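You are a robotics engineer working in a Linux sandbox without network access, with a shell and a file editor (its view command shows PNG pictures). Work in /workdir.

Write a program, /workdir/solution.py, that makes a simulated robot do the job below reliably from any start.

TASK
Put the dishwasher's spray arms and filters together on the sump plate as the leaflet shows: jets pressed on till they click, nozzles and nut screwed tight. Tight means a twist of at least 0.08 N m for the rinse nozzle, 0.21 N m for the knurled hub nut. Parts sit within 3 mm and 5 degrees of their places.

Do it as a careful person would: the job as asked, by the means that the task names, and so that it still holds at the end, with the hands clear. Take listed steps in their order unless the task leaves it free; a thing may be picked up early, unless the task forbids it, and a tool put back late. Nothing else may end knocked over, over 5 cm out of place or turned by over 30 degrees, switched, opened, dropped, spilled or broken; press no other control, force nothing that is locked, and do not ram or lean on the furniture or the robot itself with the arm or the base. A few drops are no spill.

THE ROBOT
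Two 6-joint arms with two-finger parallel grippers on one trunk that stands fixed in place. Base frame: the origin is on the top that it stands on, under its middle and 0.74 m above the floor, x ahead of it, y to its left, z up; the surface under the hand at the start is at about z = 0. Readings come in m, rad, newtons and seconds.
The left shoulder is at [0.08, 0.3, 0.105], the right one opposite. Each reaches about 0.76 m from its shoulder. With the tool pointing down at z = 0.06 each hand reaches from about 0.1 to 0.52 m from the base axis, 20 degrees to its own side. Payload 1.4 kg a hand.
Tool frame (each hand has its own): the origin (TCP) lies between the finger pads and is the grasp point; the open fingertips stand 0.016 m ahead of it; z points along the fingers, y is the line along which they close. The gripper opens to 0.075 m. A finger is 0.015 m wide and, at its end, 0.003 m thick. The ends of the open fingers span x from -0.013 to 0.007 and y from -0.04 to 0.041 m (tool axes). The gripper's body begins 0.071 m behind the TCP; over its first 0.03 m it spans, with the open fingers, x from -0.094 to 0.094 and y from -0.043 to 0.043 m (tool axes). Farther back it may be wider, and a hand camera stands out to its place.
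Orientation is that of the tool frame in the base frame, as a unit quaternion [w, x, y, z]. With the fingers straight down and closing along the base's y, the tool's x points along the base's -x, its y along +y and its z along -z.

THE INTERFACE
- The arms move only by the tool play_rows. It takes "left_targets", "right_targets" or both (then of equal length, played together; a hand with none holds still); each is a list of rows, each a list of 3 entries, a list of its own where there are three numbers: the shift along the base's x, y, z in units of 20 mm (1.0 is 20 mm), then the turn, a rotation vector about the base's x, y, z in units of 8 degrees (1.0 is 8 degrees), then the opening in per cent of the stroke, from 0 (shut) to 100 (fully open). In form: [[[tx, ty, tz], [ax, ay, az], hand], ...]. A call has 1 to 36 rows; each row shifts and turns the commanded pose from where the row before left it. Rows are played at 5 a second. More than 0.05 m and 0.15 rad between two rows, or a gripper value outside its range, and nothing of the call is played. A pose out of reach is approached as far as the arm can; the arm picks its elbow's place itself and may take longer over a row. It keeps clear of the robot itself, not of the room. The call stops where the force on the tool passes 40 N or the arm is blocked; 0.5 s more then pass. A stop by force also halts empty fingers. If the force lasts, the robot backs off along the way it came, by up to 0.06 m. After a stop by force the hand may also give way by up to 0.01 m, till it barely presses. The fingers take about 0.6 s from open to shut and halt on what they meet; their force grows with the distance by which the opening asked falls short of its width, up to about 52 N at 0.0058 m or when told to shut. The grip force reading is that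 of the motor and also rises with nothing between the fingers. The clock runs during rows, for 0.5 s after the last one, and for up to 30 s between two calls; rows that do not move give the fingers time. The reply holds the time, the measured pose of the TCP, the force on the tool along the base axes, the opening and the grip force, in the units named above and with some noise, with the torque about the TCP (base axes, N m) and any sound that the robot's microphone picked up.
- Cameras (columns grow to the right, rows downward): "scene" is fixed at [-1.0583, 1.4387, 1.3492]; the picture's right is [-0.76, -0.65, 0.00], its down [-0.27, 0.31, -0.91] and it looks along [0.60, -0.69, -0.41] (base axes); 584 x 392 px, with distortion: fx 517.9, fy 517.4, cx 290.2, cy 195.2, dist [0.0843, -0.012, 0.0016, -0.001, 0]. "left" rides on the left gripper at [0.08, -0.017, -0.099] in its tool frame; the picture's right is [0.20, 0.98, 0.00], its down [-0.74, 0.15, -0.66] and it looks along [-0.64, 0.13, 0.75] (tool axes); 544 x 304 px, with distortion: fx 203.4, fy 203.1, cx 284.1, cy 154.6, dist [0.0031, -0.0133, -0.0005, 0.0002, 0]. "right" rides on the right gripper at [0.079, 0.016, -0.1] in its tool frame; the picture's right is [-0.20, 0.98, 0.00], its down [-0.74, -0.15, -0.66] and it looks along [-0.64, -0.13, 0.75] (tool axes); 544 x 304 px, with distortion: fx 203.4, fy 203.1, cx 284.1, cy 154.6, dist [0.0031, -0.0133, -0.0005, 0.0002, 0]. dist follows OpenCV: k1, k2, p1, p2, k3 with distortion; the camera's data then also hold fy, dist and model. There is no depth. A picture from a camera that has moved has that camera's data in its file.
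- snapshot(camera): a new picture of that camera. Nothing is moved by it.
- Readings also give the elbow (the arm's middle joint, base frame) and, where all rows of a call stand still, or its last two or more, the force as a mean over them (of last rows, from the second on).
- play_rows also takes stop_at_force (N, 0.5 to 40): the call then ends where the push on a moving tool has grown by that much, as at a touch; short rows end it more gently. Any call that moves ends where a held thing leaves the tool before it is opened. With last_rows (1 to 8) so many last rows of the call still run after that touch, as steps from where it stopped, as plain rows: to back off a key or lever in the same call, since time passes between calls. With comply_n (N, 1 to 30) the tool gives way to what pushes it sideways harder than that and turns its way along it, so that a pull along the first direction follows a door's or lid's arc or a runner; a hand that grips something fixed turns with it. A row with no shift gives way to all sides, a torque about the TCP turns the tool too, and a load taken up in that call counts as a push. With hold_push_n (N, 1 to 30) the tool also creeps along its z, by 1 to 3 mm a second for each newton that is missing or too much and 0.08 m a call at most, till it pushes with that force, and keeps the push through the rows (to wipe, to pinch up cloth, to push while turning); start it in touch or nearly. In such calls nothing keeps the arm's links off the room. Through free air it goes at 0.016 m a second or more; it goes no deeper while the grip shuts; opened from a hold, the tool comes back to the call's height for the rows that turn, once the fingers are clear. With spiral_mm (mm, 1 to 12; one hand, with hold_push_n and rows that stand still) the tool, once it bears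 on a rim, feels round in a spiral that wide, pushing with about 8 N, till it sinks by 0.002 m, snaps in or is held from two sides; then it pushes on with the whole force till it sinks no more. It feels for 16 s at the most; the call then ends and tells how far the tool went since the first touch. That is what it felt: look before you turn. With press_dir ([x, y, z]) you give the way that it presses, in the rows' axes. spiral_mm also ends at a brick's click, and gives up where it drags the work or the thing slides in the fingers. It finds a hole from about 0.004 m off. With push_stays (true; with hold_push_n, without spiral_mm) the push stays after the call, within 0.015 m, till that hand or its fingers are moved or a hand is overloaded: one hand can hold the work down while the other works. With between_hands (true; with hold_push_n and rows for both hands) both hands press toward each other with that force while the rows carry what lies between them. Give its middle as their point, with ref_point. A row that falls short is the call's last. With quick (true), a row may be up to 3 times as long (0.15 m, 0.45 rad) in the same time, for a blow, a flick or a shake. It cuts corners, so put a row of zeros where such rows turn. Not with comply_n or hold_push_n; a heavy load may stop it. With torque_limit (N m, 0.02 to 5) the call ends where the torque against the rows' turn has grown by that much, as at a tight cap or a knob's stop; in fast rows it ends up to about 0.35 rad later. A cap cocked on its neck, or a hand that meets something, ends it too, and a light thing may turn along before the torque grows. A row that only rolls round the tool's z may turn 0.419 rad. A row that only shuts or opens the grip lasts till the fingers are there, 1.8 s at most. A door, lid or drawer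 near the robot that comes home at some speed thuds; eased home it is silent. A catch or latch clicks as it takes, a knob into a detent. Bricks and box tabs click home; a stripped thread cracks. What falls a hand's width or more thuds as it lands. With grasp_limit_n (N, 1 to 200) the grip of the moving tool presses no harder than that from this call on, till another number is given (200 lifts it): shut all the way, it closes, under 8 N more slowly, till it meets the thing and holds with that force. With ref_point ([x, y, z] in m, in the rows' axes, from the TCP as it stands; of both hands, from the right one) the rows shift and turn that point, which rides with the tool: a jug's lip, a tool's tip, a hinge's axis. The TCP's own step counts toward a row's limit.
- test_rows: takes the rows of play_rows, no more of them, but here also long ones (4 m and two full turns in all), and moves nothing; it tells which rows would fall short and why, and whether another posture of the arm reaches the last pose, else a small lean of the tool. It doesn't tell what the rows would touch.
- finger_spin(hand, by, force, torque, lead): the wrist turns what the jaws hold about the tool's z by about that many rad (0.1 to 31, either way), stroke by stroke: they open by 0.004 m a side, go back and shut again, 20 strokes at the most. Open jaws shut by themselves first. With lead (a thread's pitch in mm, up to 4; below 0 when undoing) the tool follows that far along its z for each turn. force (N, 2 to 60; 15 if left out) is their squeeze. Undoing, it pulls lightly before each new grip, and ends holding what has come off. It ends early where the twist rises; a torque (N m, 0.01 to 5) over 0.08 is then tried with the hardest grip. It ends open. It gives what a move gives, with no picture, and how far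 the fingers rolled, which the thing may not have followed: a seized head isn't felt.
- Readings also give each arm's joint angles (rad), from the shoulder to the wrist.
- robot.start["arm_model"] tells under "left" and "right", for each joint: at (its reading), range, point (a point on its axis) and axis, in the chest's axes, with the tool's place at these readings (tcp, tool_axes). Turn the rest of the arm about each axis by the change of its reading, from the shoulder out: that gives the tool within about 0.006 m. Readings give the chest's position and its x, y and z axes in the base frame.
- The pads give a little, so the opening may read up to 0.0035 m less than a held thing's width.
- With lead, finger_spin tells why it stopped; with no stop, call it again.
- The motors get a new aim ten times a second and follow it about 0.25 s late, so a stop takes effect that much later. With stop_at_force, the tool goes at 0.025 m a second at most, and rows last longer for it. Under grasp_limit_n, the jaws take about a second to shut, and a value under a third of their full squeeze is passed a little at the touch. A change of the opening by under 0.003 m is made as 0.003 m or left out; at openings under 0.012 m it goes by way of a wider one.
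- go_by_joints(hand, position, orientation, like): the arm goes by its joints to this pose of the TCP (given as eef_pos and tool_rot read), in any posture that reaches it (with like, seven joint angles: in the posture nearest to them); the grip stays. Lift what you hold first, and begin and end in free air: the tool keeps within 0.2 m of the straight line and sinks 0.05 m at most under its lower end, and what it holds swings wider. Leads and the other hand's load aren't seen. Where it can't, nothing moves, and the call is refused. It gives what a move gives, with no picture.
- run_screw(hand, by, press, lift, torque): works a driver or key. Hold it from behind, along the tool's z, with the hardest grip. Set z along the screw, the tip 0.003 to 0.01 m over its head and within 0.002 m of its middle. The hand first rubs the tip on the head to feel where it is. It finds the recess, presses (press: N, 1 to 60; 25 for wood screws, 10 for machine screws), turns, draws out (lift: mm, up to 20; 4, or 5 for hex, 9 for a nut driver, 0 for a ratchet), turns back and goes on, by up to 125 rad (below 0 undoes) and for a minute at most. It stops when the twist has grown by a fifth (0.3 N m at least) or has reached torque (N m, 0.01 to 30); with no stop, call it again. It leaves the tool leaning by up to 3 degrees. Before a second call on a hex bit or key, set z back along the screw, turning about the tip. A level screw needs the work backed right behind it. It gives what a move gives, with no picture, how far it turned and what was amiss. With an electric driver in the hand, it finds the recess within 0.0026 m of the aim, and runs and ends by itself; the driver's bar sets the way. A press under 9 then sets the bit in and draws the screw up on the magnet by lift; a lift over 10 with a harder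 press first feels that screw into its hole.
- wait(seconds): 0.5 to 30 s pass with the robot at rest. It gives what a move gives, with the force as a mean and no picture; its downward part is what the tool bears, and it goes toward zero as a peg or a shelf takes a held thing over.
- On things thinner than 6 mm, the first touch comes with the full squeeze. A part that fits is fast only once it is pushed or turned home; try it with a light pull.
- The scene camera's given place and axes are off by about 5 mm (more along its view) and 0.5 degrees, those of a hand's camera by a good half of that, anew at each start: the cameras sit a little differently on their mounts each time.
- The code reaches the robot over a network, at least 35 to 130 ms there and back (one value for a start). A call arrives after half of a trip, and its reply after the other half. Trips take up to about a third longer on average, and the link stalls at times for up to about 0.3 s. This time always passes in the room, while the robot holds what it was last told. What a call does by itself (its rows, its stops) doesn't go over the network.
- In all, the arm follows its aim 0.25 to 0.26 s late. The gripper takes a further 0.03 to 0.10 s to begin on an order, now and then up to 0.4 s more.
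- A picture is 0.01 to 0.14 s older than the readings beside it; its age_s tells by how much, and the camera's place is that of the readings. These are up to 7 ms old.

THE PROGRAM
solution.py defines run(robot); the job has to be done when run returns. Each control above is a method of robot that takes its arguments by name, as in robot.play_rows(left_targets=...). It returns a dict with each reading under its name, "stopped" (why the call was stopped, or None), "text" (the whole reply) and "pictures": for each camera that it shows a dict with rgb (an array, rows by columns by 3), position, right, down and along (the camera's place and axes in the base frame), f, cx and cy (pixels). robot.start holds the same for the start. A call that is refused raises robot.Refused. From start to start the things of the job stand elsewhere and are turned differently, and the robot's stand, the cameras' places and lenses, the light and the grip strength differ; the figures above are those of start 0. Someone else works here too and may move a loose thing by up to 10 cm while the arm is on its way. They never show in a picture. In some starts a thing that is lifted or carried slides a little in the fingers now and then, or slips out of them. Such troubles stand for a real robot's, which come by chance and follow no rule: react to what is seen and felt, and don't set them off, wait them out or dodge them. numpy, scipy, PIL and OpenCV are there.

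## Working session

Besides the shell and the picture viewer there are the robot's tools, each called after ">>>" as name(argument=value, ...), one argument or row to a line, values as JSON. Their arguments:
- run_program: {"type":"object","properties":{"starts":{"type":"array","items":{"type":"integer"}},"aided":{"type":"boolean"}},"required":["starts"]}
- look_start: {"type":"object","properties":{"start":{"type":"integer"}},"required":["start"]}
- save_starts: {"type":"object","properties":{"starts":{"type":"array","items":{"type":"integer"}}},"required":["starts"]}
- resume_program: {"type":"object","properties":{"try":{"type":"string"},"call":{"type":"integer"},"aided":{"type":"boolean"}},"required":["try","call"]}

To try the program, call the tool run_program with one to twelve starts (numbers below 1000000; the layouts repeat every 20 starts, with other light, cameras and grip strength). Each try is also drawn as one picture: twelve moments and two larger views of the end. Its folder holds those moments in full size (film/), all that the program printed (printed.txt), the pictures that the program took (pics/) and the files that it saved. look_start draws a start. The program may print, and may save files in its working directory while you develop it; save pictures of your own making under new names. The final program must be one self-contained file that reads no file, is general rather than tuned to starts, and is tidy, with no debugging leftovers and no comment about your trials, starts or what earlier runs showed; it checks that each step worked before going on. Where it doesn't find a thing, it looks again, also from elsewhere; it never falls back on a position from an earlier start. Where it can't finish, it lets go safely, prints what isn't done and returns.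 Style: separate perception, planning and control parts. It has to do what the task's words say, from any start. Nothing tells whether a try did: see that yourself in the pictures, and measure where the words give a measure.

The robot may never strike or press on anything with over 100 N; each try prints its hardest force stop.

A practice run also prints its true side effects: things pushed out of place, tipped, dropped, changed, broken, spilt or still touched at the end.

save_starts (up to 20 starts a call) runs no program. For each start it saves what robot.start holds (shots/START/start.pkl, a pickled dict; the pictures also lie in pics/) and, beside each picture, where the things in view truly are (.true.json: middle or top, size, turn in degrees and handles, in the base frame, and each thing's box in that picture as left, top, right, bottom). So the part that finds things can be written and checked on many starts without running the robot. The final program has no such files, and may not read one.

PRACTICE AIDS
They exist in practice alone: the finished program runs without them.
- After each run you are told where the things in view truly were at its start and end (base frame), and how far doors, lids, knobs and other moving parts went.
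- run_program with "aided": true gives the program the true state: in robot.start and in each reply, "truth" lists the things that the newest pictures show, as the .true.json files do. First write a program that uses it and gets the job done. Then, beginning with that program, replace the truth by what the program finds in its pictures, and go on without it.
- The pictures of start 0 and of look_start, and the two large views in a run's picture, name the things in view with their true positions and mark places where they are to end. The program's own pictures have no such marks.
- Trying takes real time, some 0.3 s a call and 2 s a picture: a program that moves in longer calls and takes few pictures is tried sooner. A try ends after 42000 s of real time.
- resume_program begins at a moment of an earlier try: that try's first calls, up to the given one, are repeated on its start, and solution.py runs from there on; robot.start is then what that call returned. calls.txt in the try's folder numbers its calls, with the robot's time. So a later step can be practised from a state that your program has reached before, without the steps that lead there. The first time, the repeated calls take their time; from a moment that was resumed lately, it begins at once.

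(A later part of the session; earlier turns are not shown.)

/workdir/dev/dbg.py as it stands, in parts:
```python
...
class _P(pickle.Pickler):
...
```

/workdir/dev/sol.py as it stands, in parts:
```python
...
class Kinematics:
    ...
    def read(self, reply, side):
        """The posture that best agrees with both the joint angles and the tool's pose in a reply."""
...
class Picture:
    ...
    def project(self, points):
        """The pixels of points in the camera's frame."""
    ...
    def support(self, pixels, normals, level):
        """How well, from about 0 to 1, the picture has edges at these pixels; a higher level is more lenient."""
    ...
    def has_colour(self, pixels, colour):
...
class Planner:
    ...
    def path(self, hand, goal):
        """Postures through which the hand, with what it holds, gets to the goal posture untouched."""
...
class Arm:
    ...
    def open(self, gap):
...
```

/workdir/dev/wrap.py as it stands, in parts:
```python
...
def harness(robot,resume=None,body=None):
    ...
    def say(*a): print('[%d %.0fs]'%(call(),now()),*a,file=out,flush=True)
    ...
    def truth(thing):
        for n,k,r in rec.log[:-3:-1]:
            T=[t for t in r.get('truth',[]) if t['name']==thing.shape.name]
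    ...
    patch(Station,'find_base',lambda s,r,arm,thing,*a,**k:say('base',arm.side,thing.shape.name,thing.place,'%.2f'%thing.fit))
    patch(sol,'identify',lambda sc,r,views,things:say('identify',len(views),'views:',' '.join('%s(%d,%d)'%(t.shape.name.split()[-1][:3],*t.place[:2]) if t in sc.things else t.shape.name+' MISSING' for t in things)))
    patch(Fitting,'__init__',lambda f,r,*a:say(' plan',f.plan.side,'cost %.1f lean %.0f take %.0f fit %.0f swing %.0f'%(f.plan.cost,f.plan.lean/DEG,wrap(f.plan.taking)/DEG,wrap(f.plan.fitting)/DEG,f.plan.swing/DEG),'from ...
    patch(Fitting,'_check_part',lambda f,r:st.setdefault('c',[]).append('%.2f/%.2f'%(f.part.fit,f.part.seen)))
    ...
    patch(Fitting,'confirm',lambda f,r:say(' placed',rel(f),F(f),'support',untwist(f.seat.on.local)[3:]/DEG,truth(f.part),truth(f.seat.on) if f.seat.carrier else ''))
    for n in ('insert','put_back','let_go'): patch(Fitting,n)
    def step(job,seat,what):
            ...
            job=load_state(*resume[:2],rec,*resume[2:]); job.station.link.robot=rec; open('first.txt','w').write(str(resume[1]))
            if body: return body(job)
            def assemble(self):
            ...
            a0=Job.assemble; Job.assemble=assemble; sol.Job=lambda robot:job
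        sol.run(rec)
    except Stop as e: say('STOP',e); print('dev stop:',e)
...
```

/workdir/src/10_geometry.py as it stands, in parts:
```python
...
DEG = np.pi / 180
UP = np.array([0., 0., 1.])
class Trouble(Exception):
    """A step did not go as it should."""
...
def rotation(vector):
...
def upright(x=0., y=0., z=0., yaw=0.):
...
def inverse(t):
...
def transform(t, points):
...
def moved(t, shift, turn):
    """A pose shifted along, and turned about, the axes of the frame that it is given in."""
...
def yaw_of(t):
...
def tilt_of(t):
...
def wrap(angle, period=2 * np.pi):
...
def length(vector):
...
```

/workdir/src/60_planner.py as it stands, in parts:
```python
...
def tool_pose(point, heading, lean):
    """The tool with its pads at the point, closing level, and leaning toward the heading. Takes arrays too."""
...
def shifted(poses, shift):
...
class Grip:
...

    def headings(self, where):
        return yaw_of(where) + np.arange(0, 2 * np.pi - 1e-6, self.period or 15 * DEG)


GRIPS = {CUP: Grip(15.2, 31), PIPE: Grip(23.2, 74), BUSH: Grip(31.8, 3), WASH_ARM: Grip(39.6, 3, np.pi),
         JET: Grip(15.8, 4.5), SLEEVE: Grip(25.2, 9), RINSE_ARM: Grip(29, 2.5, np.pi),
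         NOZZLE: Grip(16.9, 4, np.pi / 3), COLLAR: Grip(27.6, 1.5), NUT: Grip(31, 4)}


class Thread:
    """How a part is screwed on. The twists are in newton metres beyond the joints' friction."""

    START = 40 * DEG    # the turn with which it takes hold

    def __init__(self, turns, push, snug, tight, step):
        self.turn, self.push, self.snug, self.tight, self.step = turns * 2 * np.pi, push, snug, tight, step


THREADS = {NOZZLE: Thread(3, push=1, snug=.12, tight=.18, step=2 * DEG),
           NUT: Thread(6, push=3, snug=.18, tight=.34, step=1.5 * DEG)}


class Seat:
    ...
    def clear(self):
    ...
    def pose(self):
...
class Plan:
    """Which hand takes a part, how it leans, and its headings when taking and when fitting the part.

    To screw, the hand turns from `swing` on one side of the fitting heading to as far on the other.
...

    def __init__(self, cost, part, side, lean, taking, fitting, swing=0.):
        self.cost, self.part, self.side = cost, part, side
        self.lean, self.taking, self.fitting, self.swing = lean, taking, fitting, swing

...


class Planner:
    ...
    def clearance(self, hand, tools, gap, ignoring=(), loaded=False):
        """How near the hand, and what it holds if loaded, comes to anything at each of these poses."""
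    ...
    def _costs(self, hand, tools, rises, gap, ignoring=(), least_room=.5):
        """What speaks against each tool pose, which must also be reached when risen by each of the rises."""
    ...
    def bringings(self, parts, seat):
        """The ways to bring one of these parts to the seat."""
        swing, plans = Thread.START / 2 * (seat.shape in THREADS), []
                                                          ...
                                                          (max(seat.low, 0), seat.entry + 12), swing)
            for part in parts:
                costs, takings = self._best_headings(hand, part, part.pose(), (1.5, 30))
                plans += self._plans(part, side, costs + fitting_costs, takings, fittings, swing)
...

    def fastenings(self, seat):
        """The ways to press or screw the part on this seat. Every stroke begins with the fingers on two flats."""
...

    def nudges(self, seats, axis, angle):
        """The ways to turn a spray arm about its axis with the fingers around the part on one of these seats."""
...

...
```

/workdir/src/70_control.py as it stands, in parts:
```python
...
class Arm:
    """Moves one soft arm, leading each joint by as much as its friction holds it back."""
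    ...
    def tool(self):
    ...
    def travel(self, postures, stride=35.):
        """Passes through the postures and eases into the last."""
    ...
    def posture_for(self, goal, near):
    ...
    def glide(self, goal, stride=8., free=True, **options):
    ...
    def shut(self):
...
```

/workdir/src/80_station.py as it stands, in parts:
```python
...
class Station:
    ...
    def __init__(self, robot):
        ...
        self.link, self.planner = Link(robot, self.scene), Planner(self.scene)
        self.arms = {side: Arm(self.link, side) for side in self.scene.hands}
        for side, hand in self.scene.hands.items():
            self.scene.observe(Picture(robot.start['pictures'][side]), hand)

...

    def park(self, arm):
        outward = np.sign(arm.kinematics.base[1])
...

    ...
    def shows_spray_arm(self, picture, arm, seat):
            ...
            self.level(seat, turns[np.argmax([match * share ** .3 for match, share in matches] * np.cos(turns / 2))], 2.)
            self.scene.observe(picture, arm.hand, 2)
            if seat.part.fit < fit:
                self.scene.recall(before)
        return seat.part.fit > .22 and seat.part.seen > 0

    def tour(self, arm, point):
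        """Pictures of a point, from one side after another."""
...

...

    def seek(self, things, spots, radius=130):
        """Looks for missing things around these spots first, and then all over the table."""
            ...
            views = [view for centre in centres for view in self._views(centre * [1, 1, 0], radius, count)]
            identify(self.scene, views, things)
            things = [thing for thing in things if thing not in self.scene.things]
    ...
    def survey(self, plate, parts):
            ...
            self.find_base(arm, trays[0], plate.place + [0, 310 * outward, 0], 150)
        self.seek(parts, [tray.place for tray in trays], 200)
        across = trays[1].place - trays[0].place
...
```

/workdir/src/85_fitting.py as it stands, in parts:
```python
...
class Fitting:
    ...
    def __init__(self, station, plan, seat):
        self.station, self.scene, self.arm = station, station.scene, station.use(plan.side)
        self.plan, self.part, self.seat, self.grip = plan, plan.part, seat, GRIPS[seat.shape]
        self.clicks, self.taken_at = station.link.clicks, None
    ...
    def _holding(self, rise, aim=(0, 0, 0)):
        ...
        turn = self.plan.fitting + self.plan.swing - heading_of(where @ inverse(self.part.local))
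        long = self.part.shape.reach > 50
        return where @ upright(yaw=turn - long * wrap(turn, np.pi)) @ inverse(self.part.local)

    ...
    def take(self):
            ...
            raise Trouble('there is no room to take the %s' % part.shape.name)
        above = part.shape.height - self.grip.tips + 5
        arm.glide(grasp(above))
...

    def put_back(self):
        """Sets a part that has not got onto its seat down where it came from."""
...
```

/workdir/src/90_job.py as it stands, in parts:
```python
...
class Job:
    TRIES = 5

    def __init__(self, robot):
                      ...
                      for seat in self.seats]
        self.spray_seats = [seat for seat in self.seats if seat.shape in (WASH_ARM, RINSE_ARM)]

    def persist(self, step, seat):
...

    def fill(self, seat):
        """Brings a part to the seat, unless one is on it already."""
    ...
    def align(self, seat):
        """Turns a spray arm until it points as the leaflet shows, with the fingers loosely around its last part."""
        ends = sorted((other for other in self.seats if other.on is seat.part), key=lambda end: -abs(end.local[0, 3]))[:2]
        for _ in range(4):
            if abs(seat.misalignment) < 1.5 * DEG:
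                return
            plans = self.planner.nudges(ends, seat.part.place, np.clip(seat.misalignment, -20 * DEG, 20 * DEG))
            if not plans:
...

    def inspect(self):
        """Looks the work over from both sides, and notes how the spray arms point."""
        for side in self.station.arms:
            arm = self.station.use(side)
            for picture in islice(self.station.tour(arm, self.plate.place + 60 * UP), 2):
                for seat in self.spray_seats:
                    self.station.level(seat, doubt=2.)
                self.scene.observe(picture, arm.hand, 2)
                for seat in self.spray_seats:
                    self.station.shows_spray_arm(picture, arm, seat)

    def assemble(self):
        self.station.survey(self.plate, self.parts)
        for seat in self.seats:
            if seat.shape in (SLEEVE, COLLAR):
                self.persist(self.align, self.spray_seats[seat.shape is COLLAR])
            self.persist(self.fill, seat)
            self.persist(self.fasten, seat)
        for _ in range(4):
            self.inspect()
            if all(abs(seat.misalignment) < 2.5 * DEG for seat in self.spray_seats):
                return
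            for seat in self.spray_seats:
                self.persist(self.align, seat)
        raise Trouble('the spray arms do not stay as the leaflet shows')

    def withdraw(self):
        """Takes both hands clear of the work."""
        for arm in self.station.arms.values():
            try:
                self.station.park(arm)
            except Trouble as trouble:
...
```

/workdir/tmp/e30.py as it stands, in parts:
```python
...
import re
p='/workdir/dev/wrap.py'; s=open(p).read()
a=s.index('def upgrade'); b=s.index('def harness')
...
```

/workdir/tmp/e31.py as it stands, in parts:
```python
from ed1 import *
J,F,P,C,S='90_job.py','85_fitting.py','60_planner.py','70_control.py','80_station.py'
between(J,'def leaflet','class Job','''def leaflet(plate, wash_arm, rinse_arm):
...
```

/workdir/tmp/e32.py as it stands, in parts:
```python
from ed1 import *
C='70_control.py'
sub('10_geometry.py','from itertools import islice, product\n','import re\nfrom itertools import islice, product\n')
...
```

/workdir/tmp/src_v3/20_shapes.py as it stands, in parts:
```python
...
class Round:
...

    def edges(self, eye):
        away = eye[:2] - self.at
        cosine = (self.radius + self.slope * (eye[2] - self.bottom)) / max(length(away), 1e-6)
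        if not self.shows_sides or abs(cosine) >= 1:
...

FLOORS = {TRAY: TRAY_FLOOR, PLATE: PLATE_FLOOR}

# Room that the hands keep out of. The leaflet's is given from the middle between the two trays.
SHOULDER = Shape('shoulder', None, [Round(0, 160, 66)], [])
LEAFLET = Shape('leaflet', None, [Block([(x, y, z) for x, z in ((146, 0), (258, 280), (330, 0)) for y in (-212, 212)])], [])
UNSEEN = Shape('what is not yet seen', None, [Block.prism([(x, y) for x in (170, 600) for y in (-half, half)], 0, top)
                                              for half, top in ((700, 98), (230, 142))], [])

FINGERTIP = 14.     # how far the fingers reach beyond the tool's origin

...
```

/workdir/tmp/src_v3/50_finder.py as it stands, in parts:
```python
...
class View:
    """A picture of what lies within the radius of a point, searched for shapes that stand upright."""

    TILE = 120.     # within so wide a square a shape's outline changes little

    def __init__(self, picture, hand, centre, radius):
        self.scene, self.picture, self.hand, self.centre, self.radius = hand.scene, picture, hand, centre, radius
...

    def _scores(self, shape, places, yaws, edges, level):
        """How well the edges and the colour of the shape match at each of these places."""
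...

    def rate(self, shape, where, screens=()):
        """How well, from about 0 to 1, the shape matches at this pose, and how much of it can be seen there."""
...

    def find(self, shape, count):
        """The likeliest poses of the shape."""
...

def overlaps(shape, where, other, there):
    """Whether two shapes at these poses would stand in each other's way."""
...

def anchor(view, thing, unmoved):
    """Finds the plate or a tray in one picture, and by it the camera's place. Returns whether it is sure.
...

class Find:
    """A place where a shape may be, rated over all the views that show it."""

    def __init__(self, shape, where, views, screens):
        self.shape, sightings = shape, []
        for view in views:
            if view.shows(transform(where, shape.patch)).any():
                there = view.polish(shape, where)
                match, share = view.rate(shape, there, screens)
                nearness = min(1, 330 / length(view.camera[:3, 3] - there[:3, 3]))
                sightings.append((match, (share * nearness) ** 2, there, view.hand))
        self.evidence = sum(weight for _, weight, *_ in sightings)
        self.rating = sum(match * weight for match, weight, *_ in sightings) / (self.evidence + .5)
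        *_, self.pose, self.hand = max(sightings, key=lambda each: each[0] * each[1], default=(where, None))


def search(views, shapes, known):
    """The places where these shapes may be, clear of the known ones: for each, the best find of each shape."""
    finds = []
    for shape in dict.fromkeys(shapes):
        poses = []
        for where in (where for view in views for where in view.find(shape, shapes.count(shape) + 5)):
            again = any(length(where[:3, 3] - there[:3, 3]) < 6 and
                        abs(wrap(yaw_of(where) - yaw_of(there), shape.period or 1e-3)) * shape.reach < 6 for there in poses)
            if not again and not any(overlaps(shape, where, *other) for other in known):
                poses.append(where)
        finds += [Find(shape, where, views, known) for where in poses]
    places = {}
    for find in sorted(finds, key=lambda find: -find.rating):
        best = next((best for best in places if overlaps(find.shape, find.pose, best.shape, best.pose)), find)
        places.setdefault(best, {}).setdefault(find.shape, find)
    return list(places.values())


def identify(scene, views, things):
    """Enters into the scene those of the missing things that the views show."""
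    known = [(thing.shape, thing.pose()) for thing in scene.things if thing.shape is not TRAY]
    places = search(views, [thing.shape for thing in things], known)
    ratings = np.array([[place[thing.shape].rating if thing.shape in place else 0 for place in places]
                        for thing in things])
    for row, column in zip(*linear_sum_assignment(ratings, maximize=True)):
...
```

View /workdir/runs/027_start118/film.png

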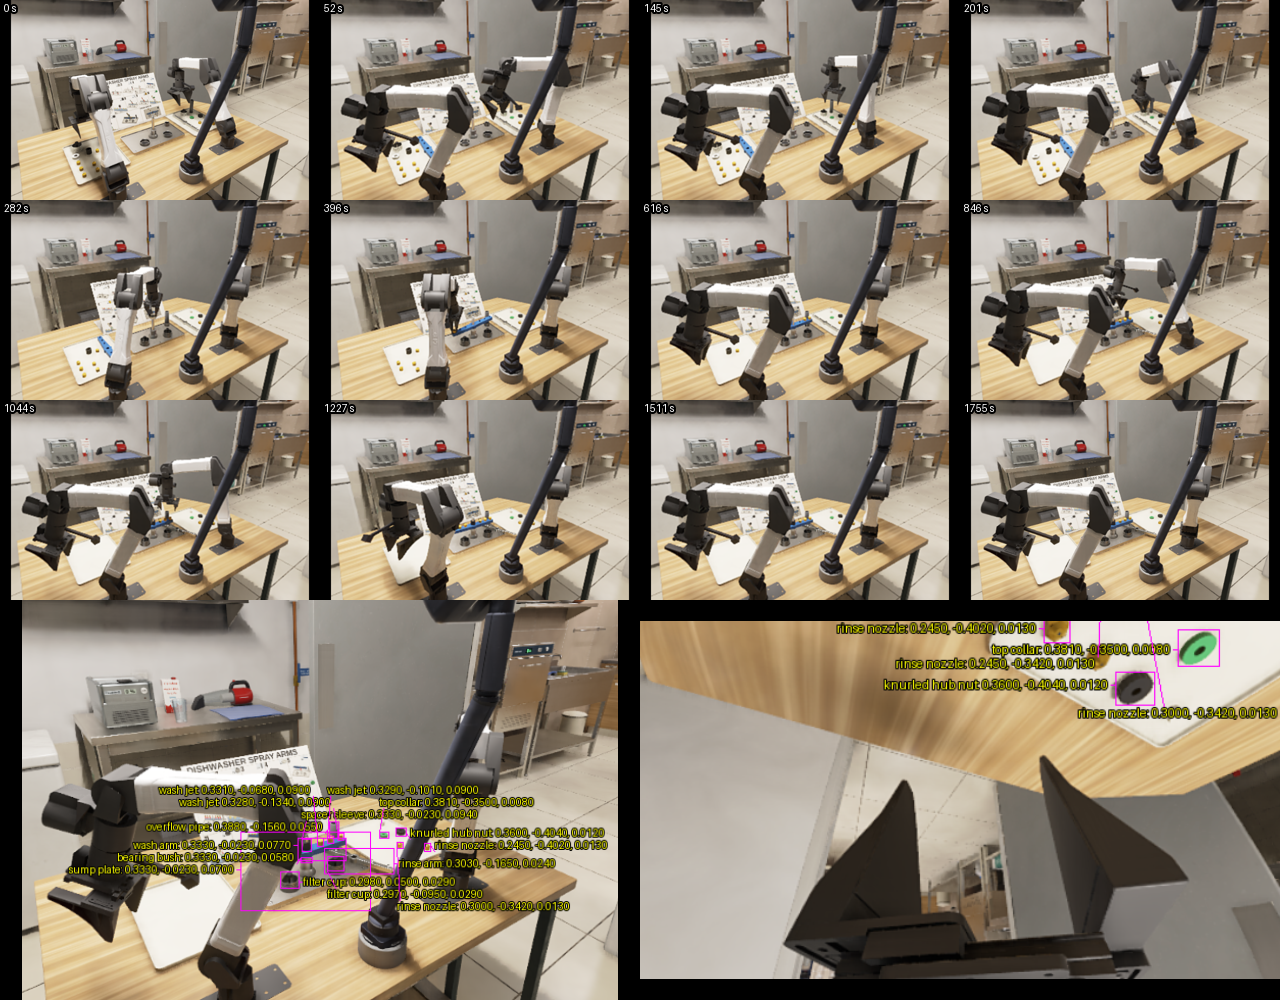

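```bash
cd /workdir && awk '$2>680 && $2<900' runs/027_start118/calls.txt | grep -n snapshot | awk '{printf "%s@%s ",$1,$2}'; echo; grep -c snapshot runs/027_start118/calls.txt; ls runs/027_start118/pics/*.png | tail -2; python3 - <<'EOF'
import glob,cv2,numpy as np,os
d='/workdir/runs/027_start118'
calls=[l.split() for l in open(d+'/calls.txt')]; sn=[(int(c[0]),float(c[1])) for c in calls if c[3]=='snapshot']
files=sorted((f for f in glob.glob(d+'/pics/*.png') if '/000_' not in f),key=lambda f:int(os.path.basename(f).split('_')[0]))
print(len(sn),len(files))
sel=[(s,f) for s,f in zip(sn,files) if 785<s[1]<860][:12]
ims=[]
for s,f in sel:
    im=cv2.imread(f)[::-1,::-1].copy(); im=cv2.resize(im,None,fx=.85,fy=.85); cv2.putText(im,'%d %.0f'%s,(3,14),0,.5,(0,255,255),1); ims.append(im)
ims+=[0*ims[0]]*(-len(ims)%3)
cv2.imwrite('tmp/g.png',np.vstack([np.hstack(ims[i:i+3]) for i in range(0,len(ims),3)]))
EOF
```

```text
4:482@690.6 6:484@692.0 11:489@696.8 24:502@710.2 28:506@720.4 30:508@721.9 34:512@725.7 37:515@731.5 39:517@733.9 47:525@741.8 58:536@756.0 62:540@767.0 64:542@768.3 68:546@772.2 77:555@784.5 79:557@787.5 81:559@792.1 83:561@798.4 86:564@807.6 88:566@810.7 90:568@814.9 93:571@822.3 95:573@825.8 97:575@830.7 100:578@837.7 102:580@840.7 104:582@845.8 107:585@852.8 109:587@855.8 111:589@860.0 114:592@867.7 116:594@870.5 118:596@874.6 121:599@881.6 123:601@884.9 125:603@891.0 
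315
runs/027_start118/pics/994_right.png
runs/027_start118/pics/998_left.png
315 315
```

View /workdir/tmp/g.png

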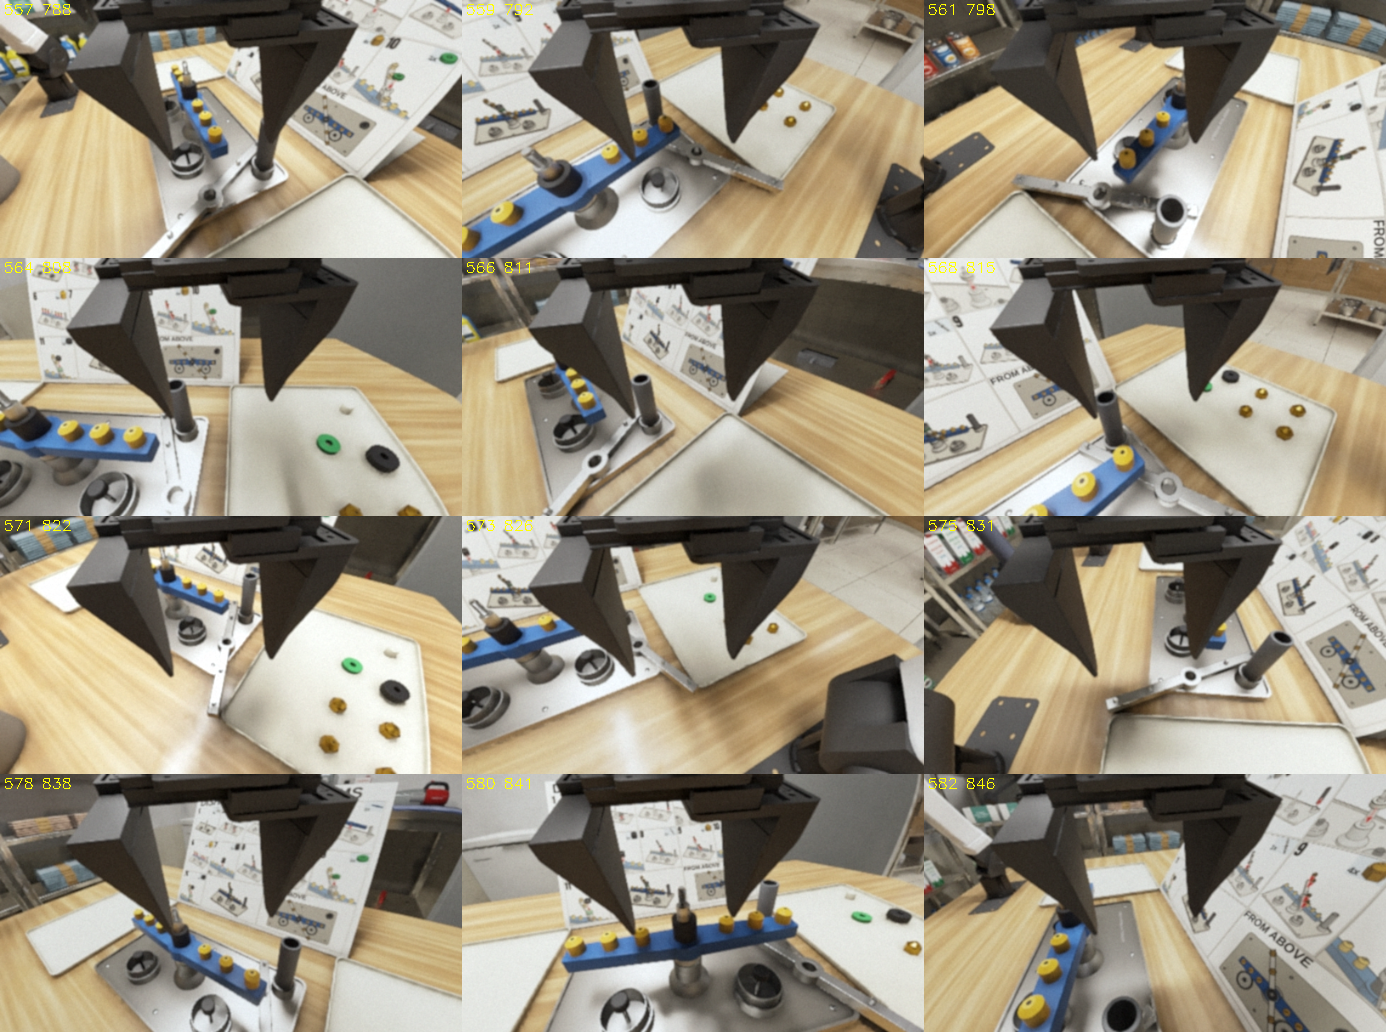

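```bash
cd /workdir && cp -r src tmp/src_v4 && cat > tmp/e33.py <<'EOF'
from ed1 import *
J,F,P,C,S,D,H,N='90_job.py','85_fitting.py','60_planner.py','70_control.py','80_station.py','50_finder.py','20_shapes.py','40_scene.py'
sub(H,'''    def edges(self, eye):
        return np.vstack([solid.edges(eye) for solid in self.solids])
''','''    def lying(self, tilt):
        """The pose at which it lies so tilted on a level floor, with its middle over the origin."""
        where = pose(rotation([tilt, 0, 0])) @ pose(place=-self.height / 2 * UP)
        return pose(place=-transform(where, self.points)[:, 2].min() * UP) @ where if tilt else np.eye(4)

    def edges(self, eye):
        return np.vstack([solid.edges(eye) for solid in self.solids])
''')
sub(H,'''FLOORS = {TRAY: TRAY_FLOOR, PLATE: PLATE_FLOOR}
''','''FLOORS = {TRAY: TRAY_FLOOR, PLATE: PLATE_FLOOR}
SPRAY_ARMS = WASH_ARM, RINSE_ARM


def resting_tilts(shape):
    """A part that has fallen stands or lies on its side; a cup or a nozzle can also rest on its shoulder."""
    return np.array([0, 90, 132][:3 if shape in (CUP, NOZZLE) else 2]) * DEG

''')
sub(D,'searched for shapes that stand upright.','searched for shapes that rest on the floor.')
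between(D,'    def _scores','    def rate','''    def _outline(self, shape, where, pivot, count):
        """Some of the edges that the shape shows at this pose, and its coloured patch, from the pivot."""
        eye = transform(inverse(where), self.camera[:3, 3])
        edges = shape.edges(eye)
        edges = edges[~shape.hides(eye, edges[:, :3] - eye)]
        edges = edges[np.linspace(0, len(edges) - 1, min(count, len(edges))).astype(int)]
        outline = transform(where, edges[:, :3]) - pivot, edges[:, 3:] @ where[:3, :3].T, transform(where, shape.patch) - pivot
        return [each.astype(np.float32) for each in outline]

    def _scores(self, outline, colour, places, yaws, level):
        """How well an outline matches, with its pivot at each of these places and turned by each of the yaws."""
        view = inverse(self.camera)
        turns = np.swapaxes(view[:3, :3] @ Rotation.from_rotvec(yaws[:, None] * UP).as_matrix(), 1, 2).astype(np.float32)
        origins = transform(view, places)[:, None].astype(np.float32)
        points, stretches, patch = (each @ turns for each in outline)
        pixels = self.picture.project(points + origins)
        along = self.picture.project(points + origins + .2 * stretches) - pixels
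        matches = self.picture.support(pixels, along[..., ::-1] * [1, -1], level).mean(1)
        return matches * (.25 + .75 * self.picture.has_colour(self.picture.project(patch + origins), colour).mean(1))

    def _sweep(self, shape, rest, span, period, places):
        """Scores the shape at places that lie close together, in all its turns: rows of score, place and turn."""
        large, centre = span > self.LARGE, places.mean(0)
        bearings = np.arctan2(*(np.vstack([places, centre]) - self.camera[:3, 3]).T[1::-1])
        swing = (bearings[:-1] - bearings[-1]) * (not large)
        for yaw in np.arange(0, period, np.clip(5 / span, 4 * DEG, 20 * DEG)):
            outline = self._outline(shape, upright(*centre, yaw) @ rest, centre, 90 if large else 50)
            yield np.c_[self._scores(outline, shape.colour, places, swing, 1 + large), places, yaw + swing]

    def polish(self, shape, where):
        """The best pose near a rough one, at the same height and tilt."""
        outline, best = self._outline(shape, where, where[:3, 3], 150), np.r_[where[:3, 3], 0]
        span = length(outline[0][:, :2]).max()
        size = np.array([1, 1, 0, bool(shape.period or tilt_of(where) > .1) / span]) * (4 if span > self.LARGE else 1.5)
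        for level, scale in ((1, 1), (1, .6), (0, .4), (0, .2)):
            trials = best + self.scene.random.standard_normal((120, 4)) * size * scale
            best = trials[np.argsort(-self._scores(outline, shape.colour, trials[:, :3], trials[:, 3], level))[:6]].mean(0)
        return moved(where, best[:3] - where[:3, 3], best[3] * UP)

''')
sub(D,'''changes little
''','''changes little
    LARGE = 40.     # a shape that reaches farther from its middle is sought more coarsely
''')
between(D,'    def find(','def overlaps','''    def find(self, shape, count, tilt=0.):
        """The likeliest poses of the shape, if it rests at this tilt."""
        rest, period = shape.lying(tilt), 2 * np.pi if tilt else shape.period or 1e-3
        span = length(transform(rest, shape.points)[:, :2]).max()
        steps = np.arange(-self.radius, self.radius + 1, 7. if span > self.LARGE else 2.)
        places = np.stack(np.meshgrid(steps, steps, 0), -1).reshape(-1, 3)
        places = self.scene.floor(self.centre + places[length(places) <= self.radius]) * [1, 1, shape not in FLOORS]
        places = places[self.shows(places + shape.height / 2 * UP)]
        if shape.colour != 'grey':
            patch = transform(rest, shape.patch[::2]) * (UP if period > 2 else 1)
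            pixels = self.picture.project(transform(inverse(self.camera), places[:, None] + patch))
            places = places[self.picture.has_colour(pixels, shape.colour).mean(1) > .3]
        tiles = np.floor((places - self.centre) / self.TILE + .5) @ [100, 1, 0]
        grid = np.vstack([np.zeros((0, 5))] + [rows[rows[:, 0] > .08] for tile in np.unique(tiles)
                                               for rows in self._sweep(shape, rest, span, period, places[tiles == tile])])
        found = []
        while len(grid) and len(found) < count:
            best = grid[grid[:, 0].argmax(), 1:]
            found.append(self.polish(shape, upright(*best) @ rest))
            turned = np.abs(wrap(grid[:, 4] - best[3], period)) * span
            grid = grid[np.maximum(length(grid[:, 1:4] - best[:3]), turned) > min(span, 16)]
        return found


def triangulate(shape, where, first, views, screens):
    """The pose that best matches all views, from one that the first view shows but for its distance and slant."""
    middle = transform(where, shape.height / 2 * UP)
    ray = (first.camera[:3, 3] - middle) / length(first.camera[:3, 3] - middle)
    along, size = np.outer(ray, ray), min(shape.reach + 15, 60) / 60
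    mean, covariance = np.r_[10 * size * ray, 0, 0, 0], np.zeros((6, 6))
    covariance[:3, :3] = (4 ** 2 * np.eye(3) + 18 ** 2 * along) * size ** 2
    covariance[3:, 3:] = (12 ** 2 * np.eye(3) - 11 ** 2 * along) * DEG ** 2
    for level in (1 + int(size > .8), 1, 0):
        sights = [Sight(view.picture, view.camera, shape, where, [view.fingers, *screens]) for view in views]
        for count in (600, 300, 300):
            trials, scores = first.scene.random.multivariate_normal(mean, covariance, count), np.zeros(count)
            for view, sight in zip(views, sights):
                every = slice(0, None, 1 + len(sight.points) // 100)
                points = transform(where, sight.own_points[every])
                points = points + trials[:, None, :3] + np.cross(trials[:, None, 3:], points - middle)
                pixels = view.picture.project(transform(inverse(view.camera), points))
                scores += view.picture.support(pixels, sight.normals[every], level) @ sight.weights[every] * every.step
            best = trials[np.argsort(-scores)[:15]]
            mean, covariance = best.mean(0), np.cov(best.T) + .15 * covariance
        where = pose(place=mean[:3]) @ turned(where, middle, mean[3:])
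        middle, mean, covariance = middle + mean[:3], np.zeros(6), 2 * covariance
    return where


''')
between(D,'def overlaps','def anchor','''def overlaps(shape, where, other, there, depth=.5):
    """Whether two shapes at these poses would reach into each other by more than the depth."""
    if length(where[:3, 3] - there[:3, 3]) > np.hypot(shape.reach, shape.height) + np.hypot(other.reach, other.height):
        return False
    if length(where[:3, 3] - there[:3, 3]) < 8:
        return True
    inner = transform(inverse(there) @ where, np.vstack([shape.points * [.8, .8, 1], shape.patch]))
    outer = transform(inverse(where) @ there, np.vstack([other.points * [.8, .8, 1], other.patch]))
    return min(other.distance(inner).min(), shape.distance(outer).min()) < -depth


''')
between(D,'class Find',None,'''class Find:
    """A pose that a shape may have, rated over all the views that show it. It stands on the floor, or has fallen."""

    def __init__(self, shape, where, views, screens, fallen):
        self.shape, self.fallen, sightings = shape, fallen, []
        for view in views:
            if view.shows(transform(where, shape.patch)).any():
                there = view.polish(shape, where)
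                match, share = view.rate(shape, there, screens)
                nearness = min(1, 330 / length(view.camera[:3, 3] - there[:3, 3]))
                sightings.append((match, (share * nearness) ** 2, there, view.hand))
        evidence = sum(weight for _, weight, *_ in sightings)
        self.rating = sum(match * weight for match, weight, *_ in sightings) / (evidence + .5) * (.85 if fallen else 1)
        *_, self.pose, self.hand = max(sightings, key=lambda each: each[0] * each[1], default=(where, None))

    def enter(self, scene, thing):
        turn = min(15, 200 / self.shape.reach) * bool(self.shape.period)
        deviation = spread(2.5, 4) if self.fallen else spread((2.5, 2.5, .3), (.1, .1, turn + .01))
        scene.stand(thing, self.pose, deviation, self.hand.base)


def standing_finds(views, shape, count, known):
    poses = []
    for where in (where for view in views for where in view.find(shape, count + 5)):
        again = any(length(where[:3, 3] - there[:3, 3]) < 6 and
                    abs(wrap(yaw_of(where) - yaw_of(there), shape.period or 1e-3)) * shape.reach < 6 for there in poses)
        if not again and not any(overlaps(shape, where, *other) for other in known):
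            poses.append(where)
    return [Find(shape, where, views, known, False) for where in poses]


def fallen_finds(views, shape, count, known):
    finds = []
    for view, tilt in product(views, resting_tilts(shape)):
        poses = sorted(view.find(shape, count + 7, tilt), key=lambda where: -np.prod(view.rate(shape, where, known)))
        for where in (triangulate(shape, where, view, views, known) for where in poses[:count + 2]):
            if transform(where, shape.points)[:, 2].min() > -4 and not any(overlaps(shape, where, *other, 4) for other in known):
                finds.append(Find(shape, where, views, known, True))
    return finds


def identify(scene, views, things, may_have_fallen):
    """Enters into the scene those of the missing things that the views show, each at a place of its own."""
    known = [(thing.shape, thing.pose()) for thing in scene.things if thing.shape is not TRAY]
    shapes, finds, places = [thing.shape for thing in things], [], {}
    for shape in dict.fromkeys(shapes):
        finds += standing_finds(views, shape, shapes.count(shape), known)
        finds += fallen_finds(views, shape, shapes.count(shape), known) if may_have_fallen else []
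    for find in sorted(finds, key=lambda find: -find.rating):
        best = next((best for best in places if overlaps(find.shape, find.pose, best.shape, best.pose)), find)
        places.setdefault(best, {}).setdefault(find.shape, find)
    places = list(places.values())
    ratings = np.array([[place[shape].rating if shape in place else 0 for place in places] for shape in shapes])
    for row, column in zip(*linear_sum_assignment(ratings, maximize=True)):
        if ratings[row, column] > .24:
            places[column][shapes[row]].enter(scene, things[row])
''')
# station
sub(S,'''        self.arms = {side: Arm(self.link, side) for side in self.scene.hands}
''','''        self.arms = {side: Arm(self.link, side) for side in self.scene.hands}
        self.spray_seats = []
''')
sub(S,'''            if seat.part.fit < fit:
''','''            if seat.part.fit < max(fit, .22) or not seat.part.seen:
''')
sub(S,'''    def tour(self''','''    def take_in(self, picture, arm):
        """Fits all that is known to a picture from afar. The spray arms may have been turned."""
        seats = [seat for seat in self.spray_seats if seat.part]
        for seat in seats:
            self.level(seat, doubt=2.)
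        self.scene.observe(picture, arm.hand, 2)
        for seat in seats:
            if seat.part.seen > .2:
                self.shows_spray_arm(picture, arm, seat)

    def tour(self''')
sub(S,'''            self.scene.observe(picture, arm.hand, 2)
            views.append''','''            self.take_in(picture, arm)
            views.append''')
sub(S,'def seek(self, things, spots, radius=130):','def seek(self, things, spots, radius=130, may_have_fallen=True):')
sub(S,'identify(self.scene, views, things)','identify(self.scene, views, things, may_have_fallen)')
sub(S,'self.seek(parts, [tray.place for tray in trays], 200)','self.seek(parts, [tray.place for tray in trays], 200, may_have_fallen=False)')
# planner
sub(P,'''    def headings(self, where):
        return yaw_of(where) + np.arange(0, 2 * np.pi - 1e-6, self.period or 15 * DEG)
''','''    def headings(self, where):
        return yaw_of(where) + np.arange(0, 2 * np.pi - 1e-6, self.period or 15 * DEG)

    def depth(self, shape):
        """How far the fingers reach down beside the part."""
        return shape.height - self.tips


class BodyGrip(Grip):
    """A grip across a part however it lies, a little above a point in it."""

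    def __init__(self, part, point, heading, rise):
        points = transform(inverse(tool_pose(transform(part.pose(), point), heading, 0)) @ part.pose(), part.shape.points)
        super().__init__(np.ptp(points[np.abs(points[:, 0]) < 12, 1]), None)
        self.point, self.rise = point, rise

    def tools(self, where, heading, lean):
        return tool_pose(transform(where, self.point) + self.rise * UP, heading, lean)

    def depth(self, shape):
        return min(self.width / 2 + 8, 25)
''')
sub(P,'''    """Which hand takes a part, how it leans, and its headings when taking and when fitting the part.
''','''    """Which hand takes a part with which grip, how it leans, and its headings when taking and when fitting it.
''')
sub(P,'''    def __init__(self, cost, part, side, lean, taking, fitting, swing=0.):
        self.cost, self.part, self.side = cost, part, side
''','''    def __init__(self, cost, part, side, lean, taking, fitting=None, swing=0., grip=None):
        self.cost, self.part, self.side, self.grip = cost, part, side, grip or GRIPS[part.shape]
''')
sub(P,'''        """The ways to bring one of these parts to the seat."""''','''        """The ways to bring one of these parts, if it stands nearly upright, to the seat."""''')
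sub(P,'''            for part in parts:
                costs, takings''','''            for part in (part for part in parts if tilt_of(part.pose()) < 25 * DEG):
                costs, takings''')
sub(P,'''    def nudges(''','''    def pickups(self, part):
        """The ways to pick up a part that has fallen over or lies awkwardly, leaning toward its foot."""
        shape, where, plans = part.shape, part.pose(), []
        long, leans = shape in SPRAY_ARMS, np.arange(-50, 51, 10) * DEG
        axis = where[:3, 0 if long else 2]
        headings = np.arctan2(axis[1], axis[0]) + np.arange(0, 360, 30 if axis[2] > .9 else 180) * DEG
        points = [(share * shape.reach, 0, max(.4 * shape.height, shape.height - 30))
                  for share in ((0, .3, -.3, .7, -.7) if long else (0,))]
        for (side, hand), point, heading, rise in product(self.scene.hands.items(), points, headings, (0, 3)):
            grip = BodyGrip(part, point, heading, rise)
            tools = grip.tools(where, heading, leans)
            slants = np.arccos(np.clip(-tools[:, :3, 2] @ where[:3, 2], -1, 1))
            costs = (self._costs(hand, tools, (1.5, 30), grip.opening, [part])
                     + (slants / (30 * DEG)) ** 2 + abs(point[0]) / 40 + rise / 4)
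            plans += [Plan(cost, part, side, lean, heading, grip=grip) for cost, lean in zip(costs, leans) if np.isfinite(cost)]
        return plans

    def set_downs(self, hand, part, opening, count=4000):
        """Tool poses, the best first, that set the held part on a free spot of a tray, as upright as may be."""
        random, shape, up = self.scene.random, part.shape, part.pose()[:3, 2]
        tray = min((thing for thing in self.scene.things if thing.shape is TRAY),
                   key=lambda tray: length(tray.place - hand.kinematics.base))
        righting = np.cross(up, UP) / max(length(up[:2]), 1e-9) * tilt_of(part.pose())
        turns = (Rotation.from_rotvec(random.uniform(0, 2 * np.pi, (count, 1)) * UP)
                 * Rotation.from_rotvec(random.uniform(.4, 1.2, (count, 1)).clip(None, 1) * righting))
        tools = np.tile(np.eye(4), (count, 1, 1))
        tools[:, :3, :3] = turns.as_matrix() @ hand.tool.pose()[:3, :3]
        tools[:, :3, 3] = transform(tray.pose(), random.uniform(*TRAY.box, (count, 3)))
        points = np.vstack([transform(part.local, shape.points[::3]), hand_shapes(hand.side, opening)[0].points[::3]])
        points = points[(points[:, 2] > 0) | (np.arange(len(points)) < len(shape.points[::3]))]
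        points = points @ np.swapaxes(tools[:, :3, :3], 1, 2) + tools[:, None, :3, 3]
        tools[:, 2, 3] += TRAY_FLOOR + 2 - points[..., 2].min(1)
        inside = np.all(np.abs(transform(inverse(tray.pose()), points)[..., :2]) < TRAY.box[1][:2] - 12, axis=(1, 2))
        tools = tools[inside][:500]
        poses = tools @ part.local
        patches = shape.patch @ np.swapaxes(poses[:, :3, :3], 1, 2) + poses[:, None, :3, 3]
        room = np.min([thing.shape.distance(transform(inverse(thing.pose()), patches)).min(1)
                       for thing in self.scene.things if thing.shape is not TRAY and thing is not part], axis=0)
        costs = (self._costs(hand, tools, (0, 28), opening) + np.where(room > 25, 120 / room.clip(25, 80), np.inf)
                 + (np.arccos(poses[:, 2, 2].clip(-1, 1)) / (6 * DEG)) ** 2)
        return tools[np.argsort(costs)[:np.isfinite(costs).sum()]]

    def nudges(''')
# fitting
sub(F,'plan, plan.part, seat, GRIPS[seat.shape]','plan, plan.part, seat, plan.grip')
sub(F,'above = part.shape.height - self.grip.tips + 5','above = self.grip.depth(part.shape) + 5')
sub(F,'''        long = self.part.shape.reach > 50
        return where @ upright(yaw=turn - long * wrap(turn, np.pi)) @ inverse(self.part.local)''','''        turn -= wrap(turn, np.pi) * (self.part.shape in SPRAY_ARMS)
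        return where @ upright(yaw=turn) @ inverse(self.part.local)''')
between(F,'    def put_back',None,'''    def set_down(self):
        """Stands a part that is still held, and not on its seat, on a free spot or else where it came from."""
        arm, part = self.arm, self.part
        if not self.held or part is self.seat.part:
            return
        arm.shut()
        if arm.hand.gap < self.grip.width - 4:
            return
        on_seat = length(part.place[:2] - self.seat.pose()[:2, 3]) < 15
        arm.lift(max(self.seat.entry + 12 - self.rise, 0) if on_seat else 28)
        for goal in [*self.station.planner.set_downs(arm.hand, part, self.grip.width + 9)[:4], self.taken_at]:
            if self.station.can_go(arm, shifted(goal, 28 * UP)):
                break
        self.station.go(arm, shifted(goal, 28 * UP))
        self.station.look(arm)
        arm.glide(shifted(goal, -2 * UP), 4., free=False)
''')
sub(S,'''    def park(self''','''    def can_go(self, arm, goal):
        try:
            return bool(self.planner.path(arm.hand, arm.posture_for(goal, None)))
        except Trouble:
            return False

    def park(self''')
# job
sub(J,'''        self.spray_seats = [seat for seat in self.seats if seat.shape in (WASH_ARM, RINSE_ARM)]
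''','''        self.spray_seats = self.station.spray_seats = [seat for seat in self.seats if seat.shape in SPRAY_ARMS]
''')
between(J,'    def fill','    def fasten','''    def stand_up(self, part, seat):
        """Moves a part that cannot be taken for its seat as it lies to a free spot, and finds it there."""
        fitting = Fitting(self.station, self.choose(self.planner.pickups(part), 'pick up the ' + part.shape.name), seat)
        try:
            fitting.take()
            fitting.set_down()
        finally:
            fitting.let_go()
        self.find_missing()

    def fill(self, seat):
        """Brings a part to the seat, unless one is on it already."""
        if seat.part:
            return
        if seat.carrier and abs(seat.carrier.misalignment) > 15 * DEG:
            self.align(seat.carrier)
        seated = [other.part for other in self.seats]
        parts = [part for part in self.parts if part.shape is seat.shape and part not in seated]
        plans = self.planner.bringings(parts, seat)
        if not plans:
            self.stand_up(parts[len(self.plans_tried) % len(parts)], seat)
            plans = self.planner.bringings(parts, seat)
        fitting = Fitting(self.station, self.choose(plans, 'bring a %s to its seat' % seat.shape.name), seat)
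        try:
            fitting.take()
            fitting.insert()
        except Trouble:
            fitting.set_down()
            raise
        finally:
            fitting.let_go()
        fitting.confirm()

''')
sub(J,'TRIES = 5','TRIES = 7')
sub(J,'''        ends = sorted((other for other in self.seats if other.on is seat.part), key=lambda end: -abs(end.local[0, 3]))[:2]
        for _ in range(4):
            if abs(seat.misalignment) < 1.5 * DEG:
                return
''','''        ends = [other for other in self.seats if other.carrier is seat and other.fastened]
        ends = sorted(ends, key=lambda end: -abs(end.local[0, 3]))[:2]
        for _ in range(4 + int(abs(seat.misalignment) / (20 * DEG))):
            if abs(seat.misalignment) < self.TRUE or not ends:
                return
''')
sub(J,'''    TRIES = 7
''','''    TRIES = 7
    TRUE = 1.3 * DEG    # how nearly a spray arm should point the right way
''')
between(J,'    def inspect','    def withdraw','''    def inspect(self):
        """Looks the work over from both sides. Notes how the spray arms point, and which parts are gone."""
        fits = {seat.part: [] for seat in self.seats}
        for side in self.station.arms:
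            arm = self.station.use(side)
            for picture in islice(self.station.tour(arm, self.plate.place + 60 * UP), 2):
                self.station.take_in(picture, arm)
                for part in fits:
                    fits[part] += [part.fit] * (part.seen > .6)
        for seat in self.seats:
            if len(fits[seat.part]) > 1 and max(fits[seat.part]) < .12:
                self.scene.lose(seat.part)
                seat.clear()

    def assemble(self):
        self.station.survey(self.plate, self.parts)
        for round_ in range(5):
            for seat in (seat for seat in self.seats if not seat.fastened):
                if seat.shape in (SLEEVE, COLLAR):
                    self.persist(self.align, self.spray_seats[seat.shape is COLLAR])
                self.persist(self.fill, seat)
                self.persist(self.fasten, seat)
            self.inspect()
            if all(seat.fastened for seat in self.seats):
                if all(abs(seat.misalignment) < self.TRUE * (1.2 + round_ / 2) for seat in self.spray_seats):
                    return
                for seat in self.spray_seats:
                    self.persist(self.align, seat)
        raise Trouble('the work does not stay as the leaflet shows')

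''')
EOF
cd tmp && python3 e33.py && cd .. && python3 build.py && python3 - <<'EOF'
p='/workdir/dev/wrap.py'; s=open(p).read()
s=s.replace("lambda sc,r,views,things:say('identify',len(views),'views:',' '.join('%s(%d,%d)'%(t.shape.name.split()[-1][:3],*t.place[:2]) if t in sc.things else t.shape.name+' MISSING' for t in things)))",
"lambda sc,r,views,things,fallen:say('identify',len(views),'views:',' '.join('%s(%d,%d)'%(t.shape.name.split()[-1][:3],*t.place[:2])+fallen*(' middle %s tilt %.0f rating %s %s'%(transform(t.pose(),t.shape.height/2*UP).round(),tilt_of(t.pose())/DEG,st.get('rating'),truth(t))) if t in sc.things else t.shape.name+' MISSING '+truth(t) for t in things)),\n          lambda sc,views,things,fallen:fallen and dbg._P(open('views_%d.pkl'%call(),'wb')).dump((sc,views,things,[r.get('truth',[]) for n,k,r in rec.log[-8:]])))\n    patch(Find,'enter',lambda f,r,*a:st.update(rating='%.2f%s'%(f.rating,'F'*f.fallen)))\n    patch(Fitting,'set_down',lambda f,r:f.held and say(' set down at',f.part.place.round(),'tilt %.0f lean %.0f'%(tilt_of(f.part.pose())/DEG,tilt_of(f.arm.tool)/DEG),truth(f.part)))")
s=s.replace("wrap(f.plan.fitting)/DEG","wrap(f.plan.fitting or 0)/DEG").replace("for n in ('insert','put_back','let_go')","for n in ('insert','let_go')")
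a=s.index("            def assemble(self)"); b=s.index("        sol.run(rec)")
s=s[:a]+"            Station.survey=lambda *a:None; sol.Job=lambda robot:job\n"+s[b:]
s=s.replace("            if body: return body(job)","""            job.station.spray_seats=job.spray_seats
            for seat in job.seats: seat.stops=getattr(seat,'stops',[])
            if body: return body(job)""")
s=s.replace("for n,k,r in rec.log[:-3:-1]:","for n,k,r in rec.log[:-8:-1]:")
open(p,'w').write(s)
open('/workdir/dev/drops.py','w').write('''"""dev: forced drops"""
from wrap import *
def drop(job,seat,share,seed,tilt=0):
    """takes a part, carries it some of the way and opens the hand"""
    rnd=np.random.default_rng(seed); ins=Fitting.insert
    def insert(f):
        arm=f.arm; arm.lift(28); path=[arm.posture]+f.station.planner.path(arm.hand,arm.posture_for(f._holding(seat.entry+12),None))
        s=np.r_[0,np.cumsum(length(np.diff(path,axis=0)))]; at=share*s[-1]
        end=np.array([np.interp(at,s,c) for c in np.transpose(path)])
        arm.travel([p for p,x in zip(path[1:],s[1:]) if x<at]+[end])
        if tilt:
            for _ in range(30):
                goal=turned(shifted(arm.tool,15*UP),f.part.place,rotation([0,0,rnd.uniform(0,7)])@[tilt*DEG,0,0])
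                if arm.hand.posture_for(goal)[1]>3*DEG and f.station.planner.clearance(arm.hand,goal[None],arm.hand.gap,loaded=True)[0]>8 and f.station.can_go(arm,goal): f.station.go(arm,goal); break
        dbg.say('DROP',f.part.shape.name,'at',f.part.place.round())
        arm.open(f.grip.width+4); arm.open(f.grip.width+4); f.scene.lose(f.part); raise Dropped()
    Fitting.insert=insert
    try: job.persist(job.fill,seat)
    except Dropped: pass
    finally: Fitting.insert=ins
class Dropped(Exception): pass
def series(index,shares,tilts=None,seed=0):
    def body(job):
        seat=job.seats[index]
        for k,share in enumerate(shares): drop(job,seat,share,seed+k,tilts[k] if tilts else 0)
        job.persist(job.fill,seat); job.persist(job.fasten,seat)
    return body
''')
EOF
grep -h "STEP \(0\|1\|2\|4\|5\|11\|12\|13\) .* fill" runs/025_start18/trace.txt runs/025_start3/trace.txt; cat > solution.py <<'EOF'
import sys; sys.path.insert(0,'/workdir/dev')
from drops import *
def run(robot): harness(robot,resume=(25,CALL,18),body=series(12,[.55,.7,.4,.85,.62]))
EOF
sed -i "s/CALL/$(grep 'STEP 12 ' runs/025_start18/trace.txt | head -1 | sed 's/^.\([0-9]*\).*/\1/')/" solution.py; cat solution.py
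```

```text
[74 193s] STEP 0 filter cup fill cpu 65
[94 221s] STEP 1 filter cup fill cpu 69
[120 259s] STEP 2 overflow pipe fill cpu 72
[195 365s] STEP 4 wash arm fill cpu 82
[226 408s] STEP 5 wash jet fill cpu 86
[525 808s] STEP 11 spacer sleeve fill cpu 126
[555 849s] STEP 12 rinse arm fill cpu 131
[587 898s] STEP 13 rinse nozzle fill cpu 135
[43 98s] STEP 0 filter cup fill cpu 59
[72 162s] STEP 1 filter cup fill cpu 62
[97 196s] STEP 2 overflow pipe fill cpu 66
[172 292s] STEP 4 wash arm fill cpu 74
[218 351s] STEP 5 wash jet fill cpu 78
[536 739s] STEP 11 spacer sleeve fill cpu 118
[569 783s] STEP 12 rinse arm fill cpu 123
[603 827s] STEP 13 rinse nozzle fill cpu 127
import sys; sys.path.insert(0,'/workdir/dev')
from drops import *
def run(robot): harness(robot,resume=(25,555,18),body=series(12,[.55,.7,.4,.85,.62]))
```

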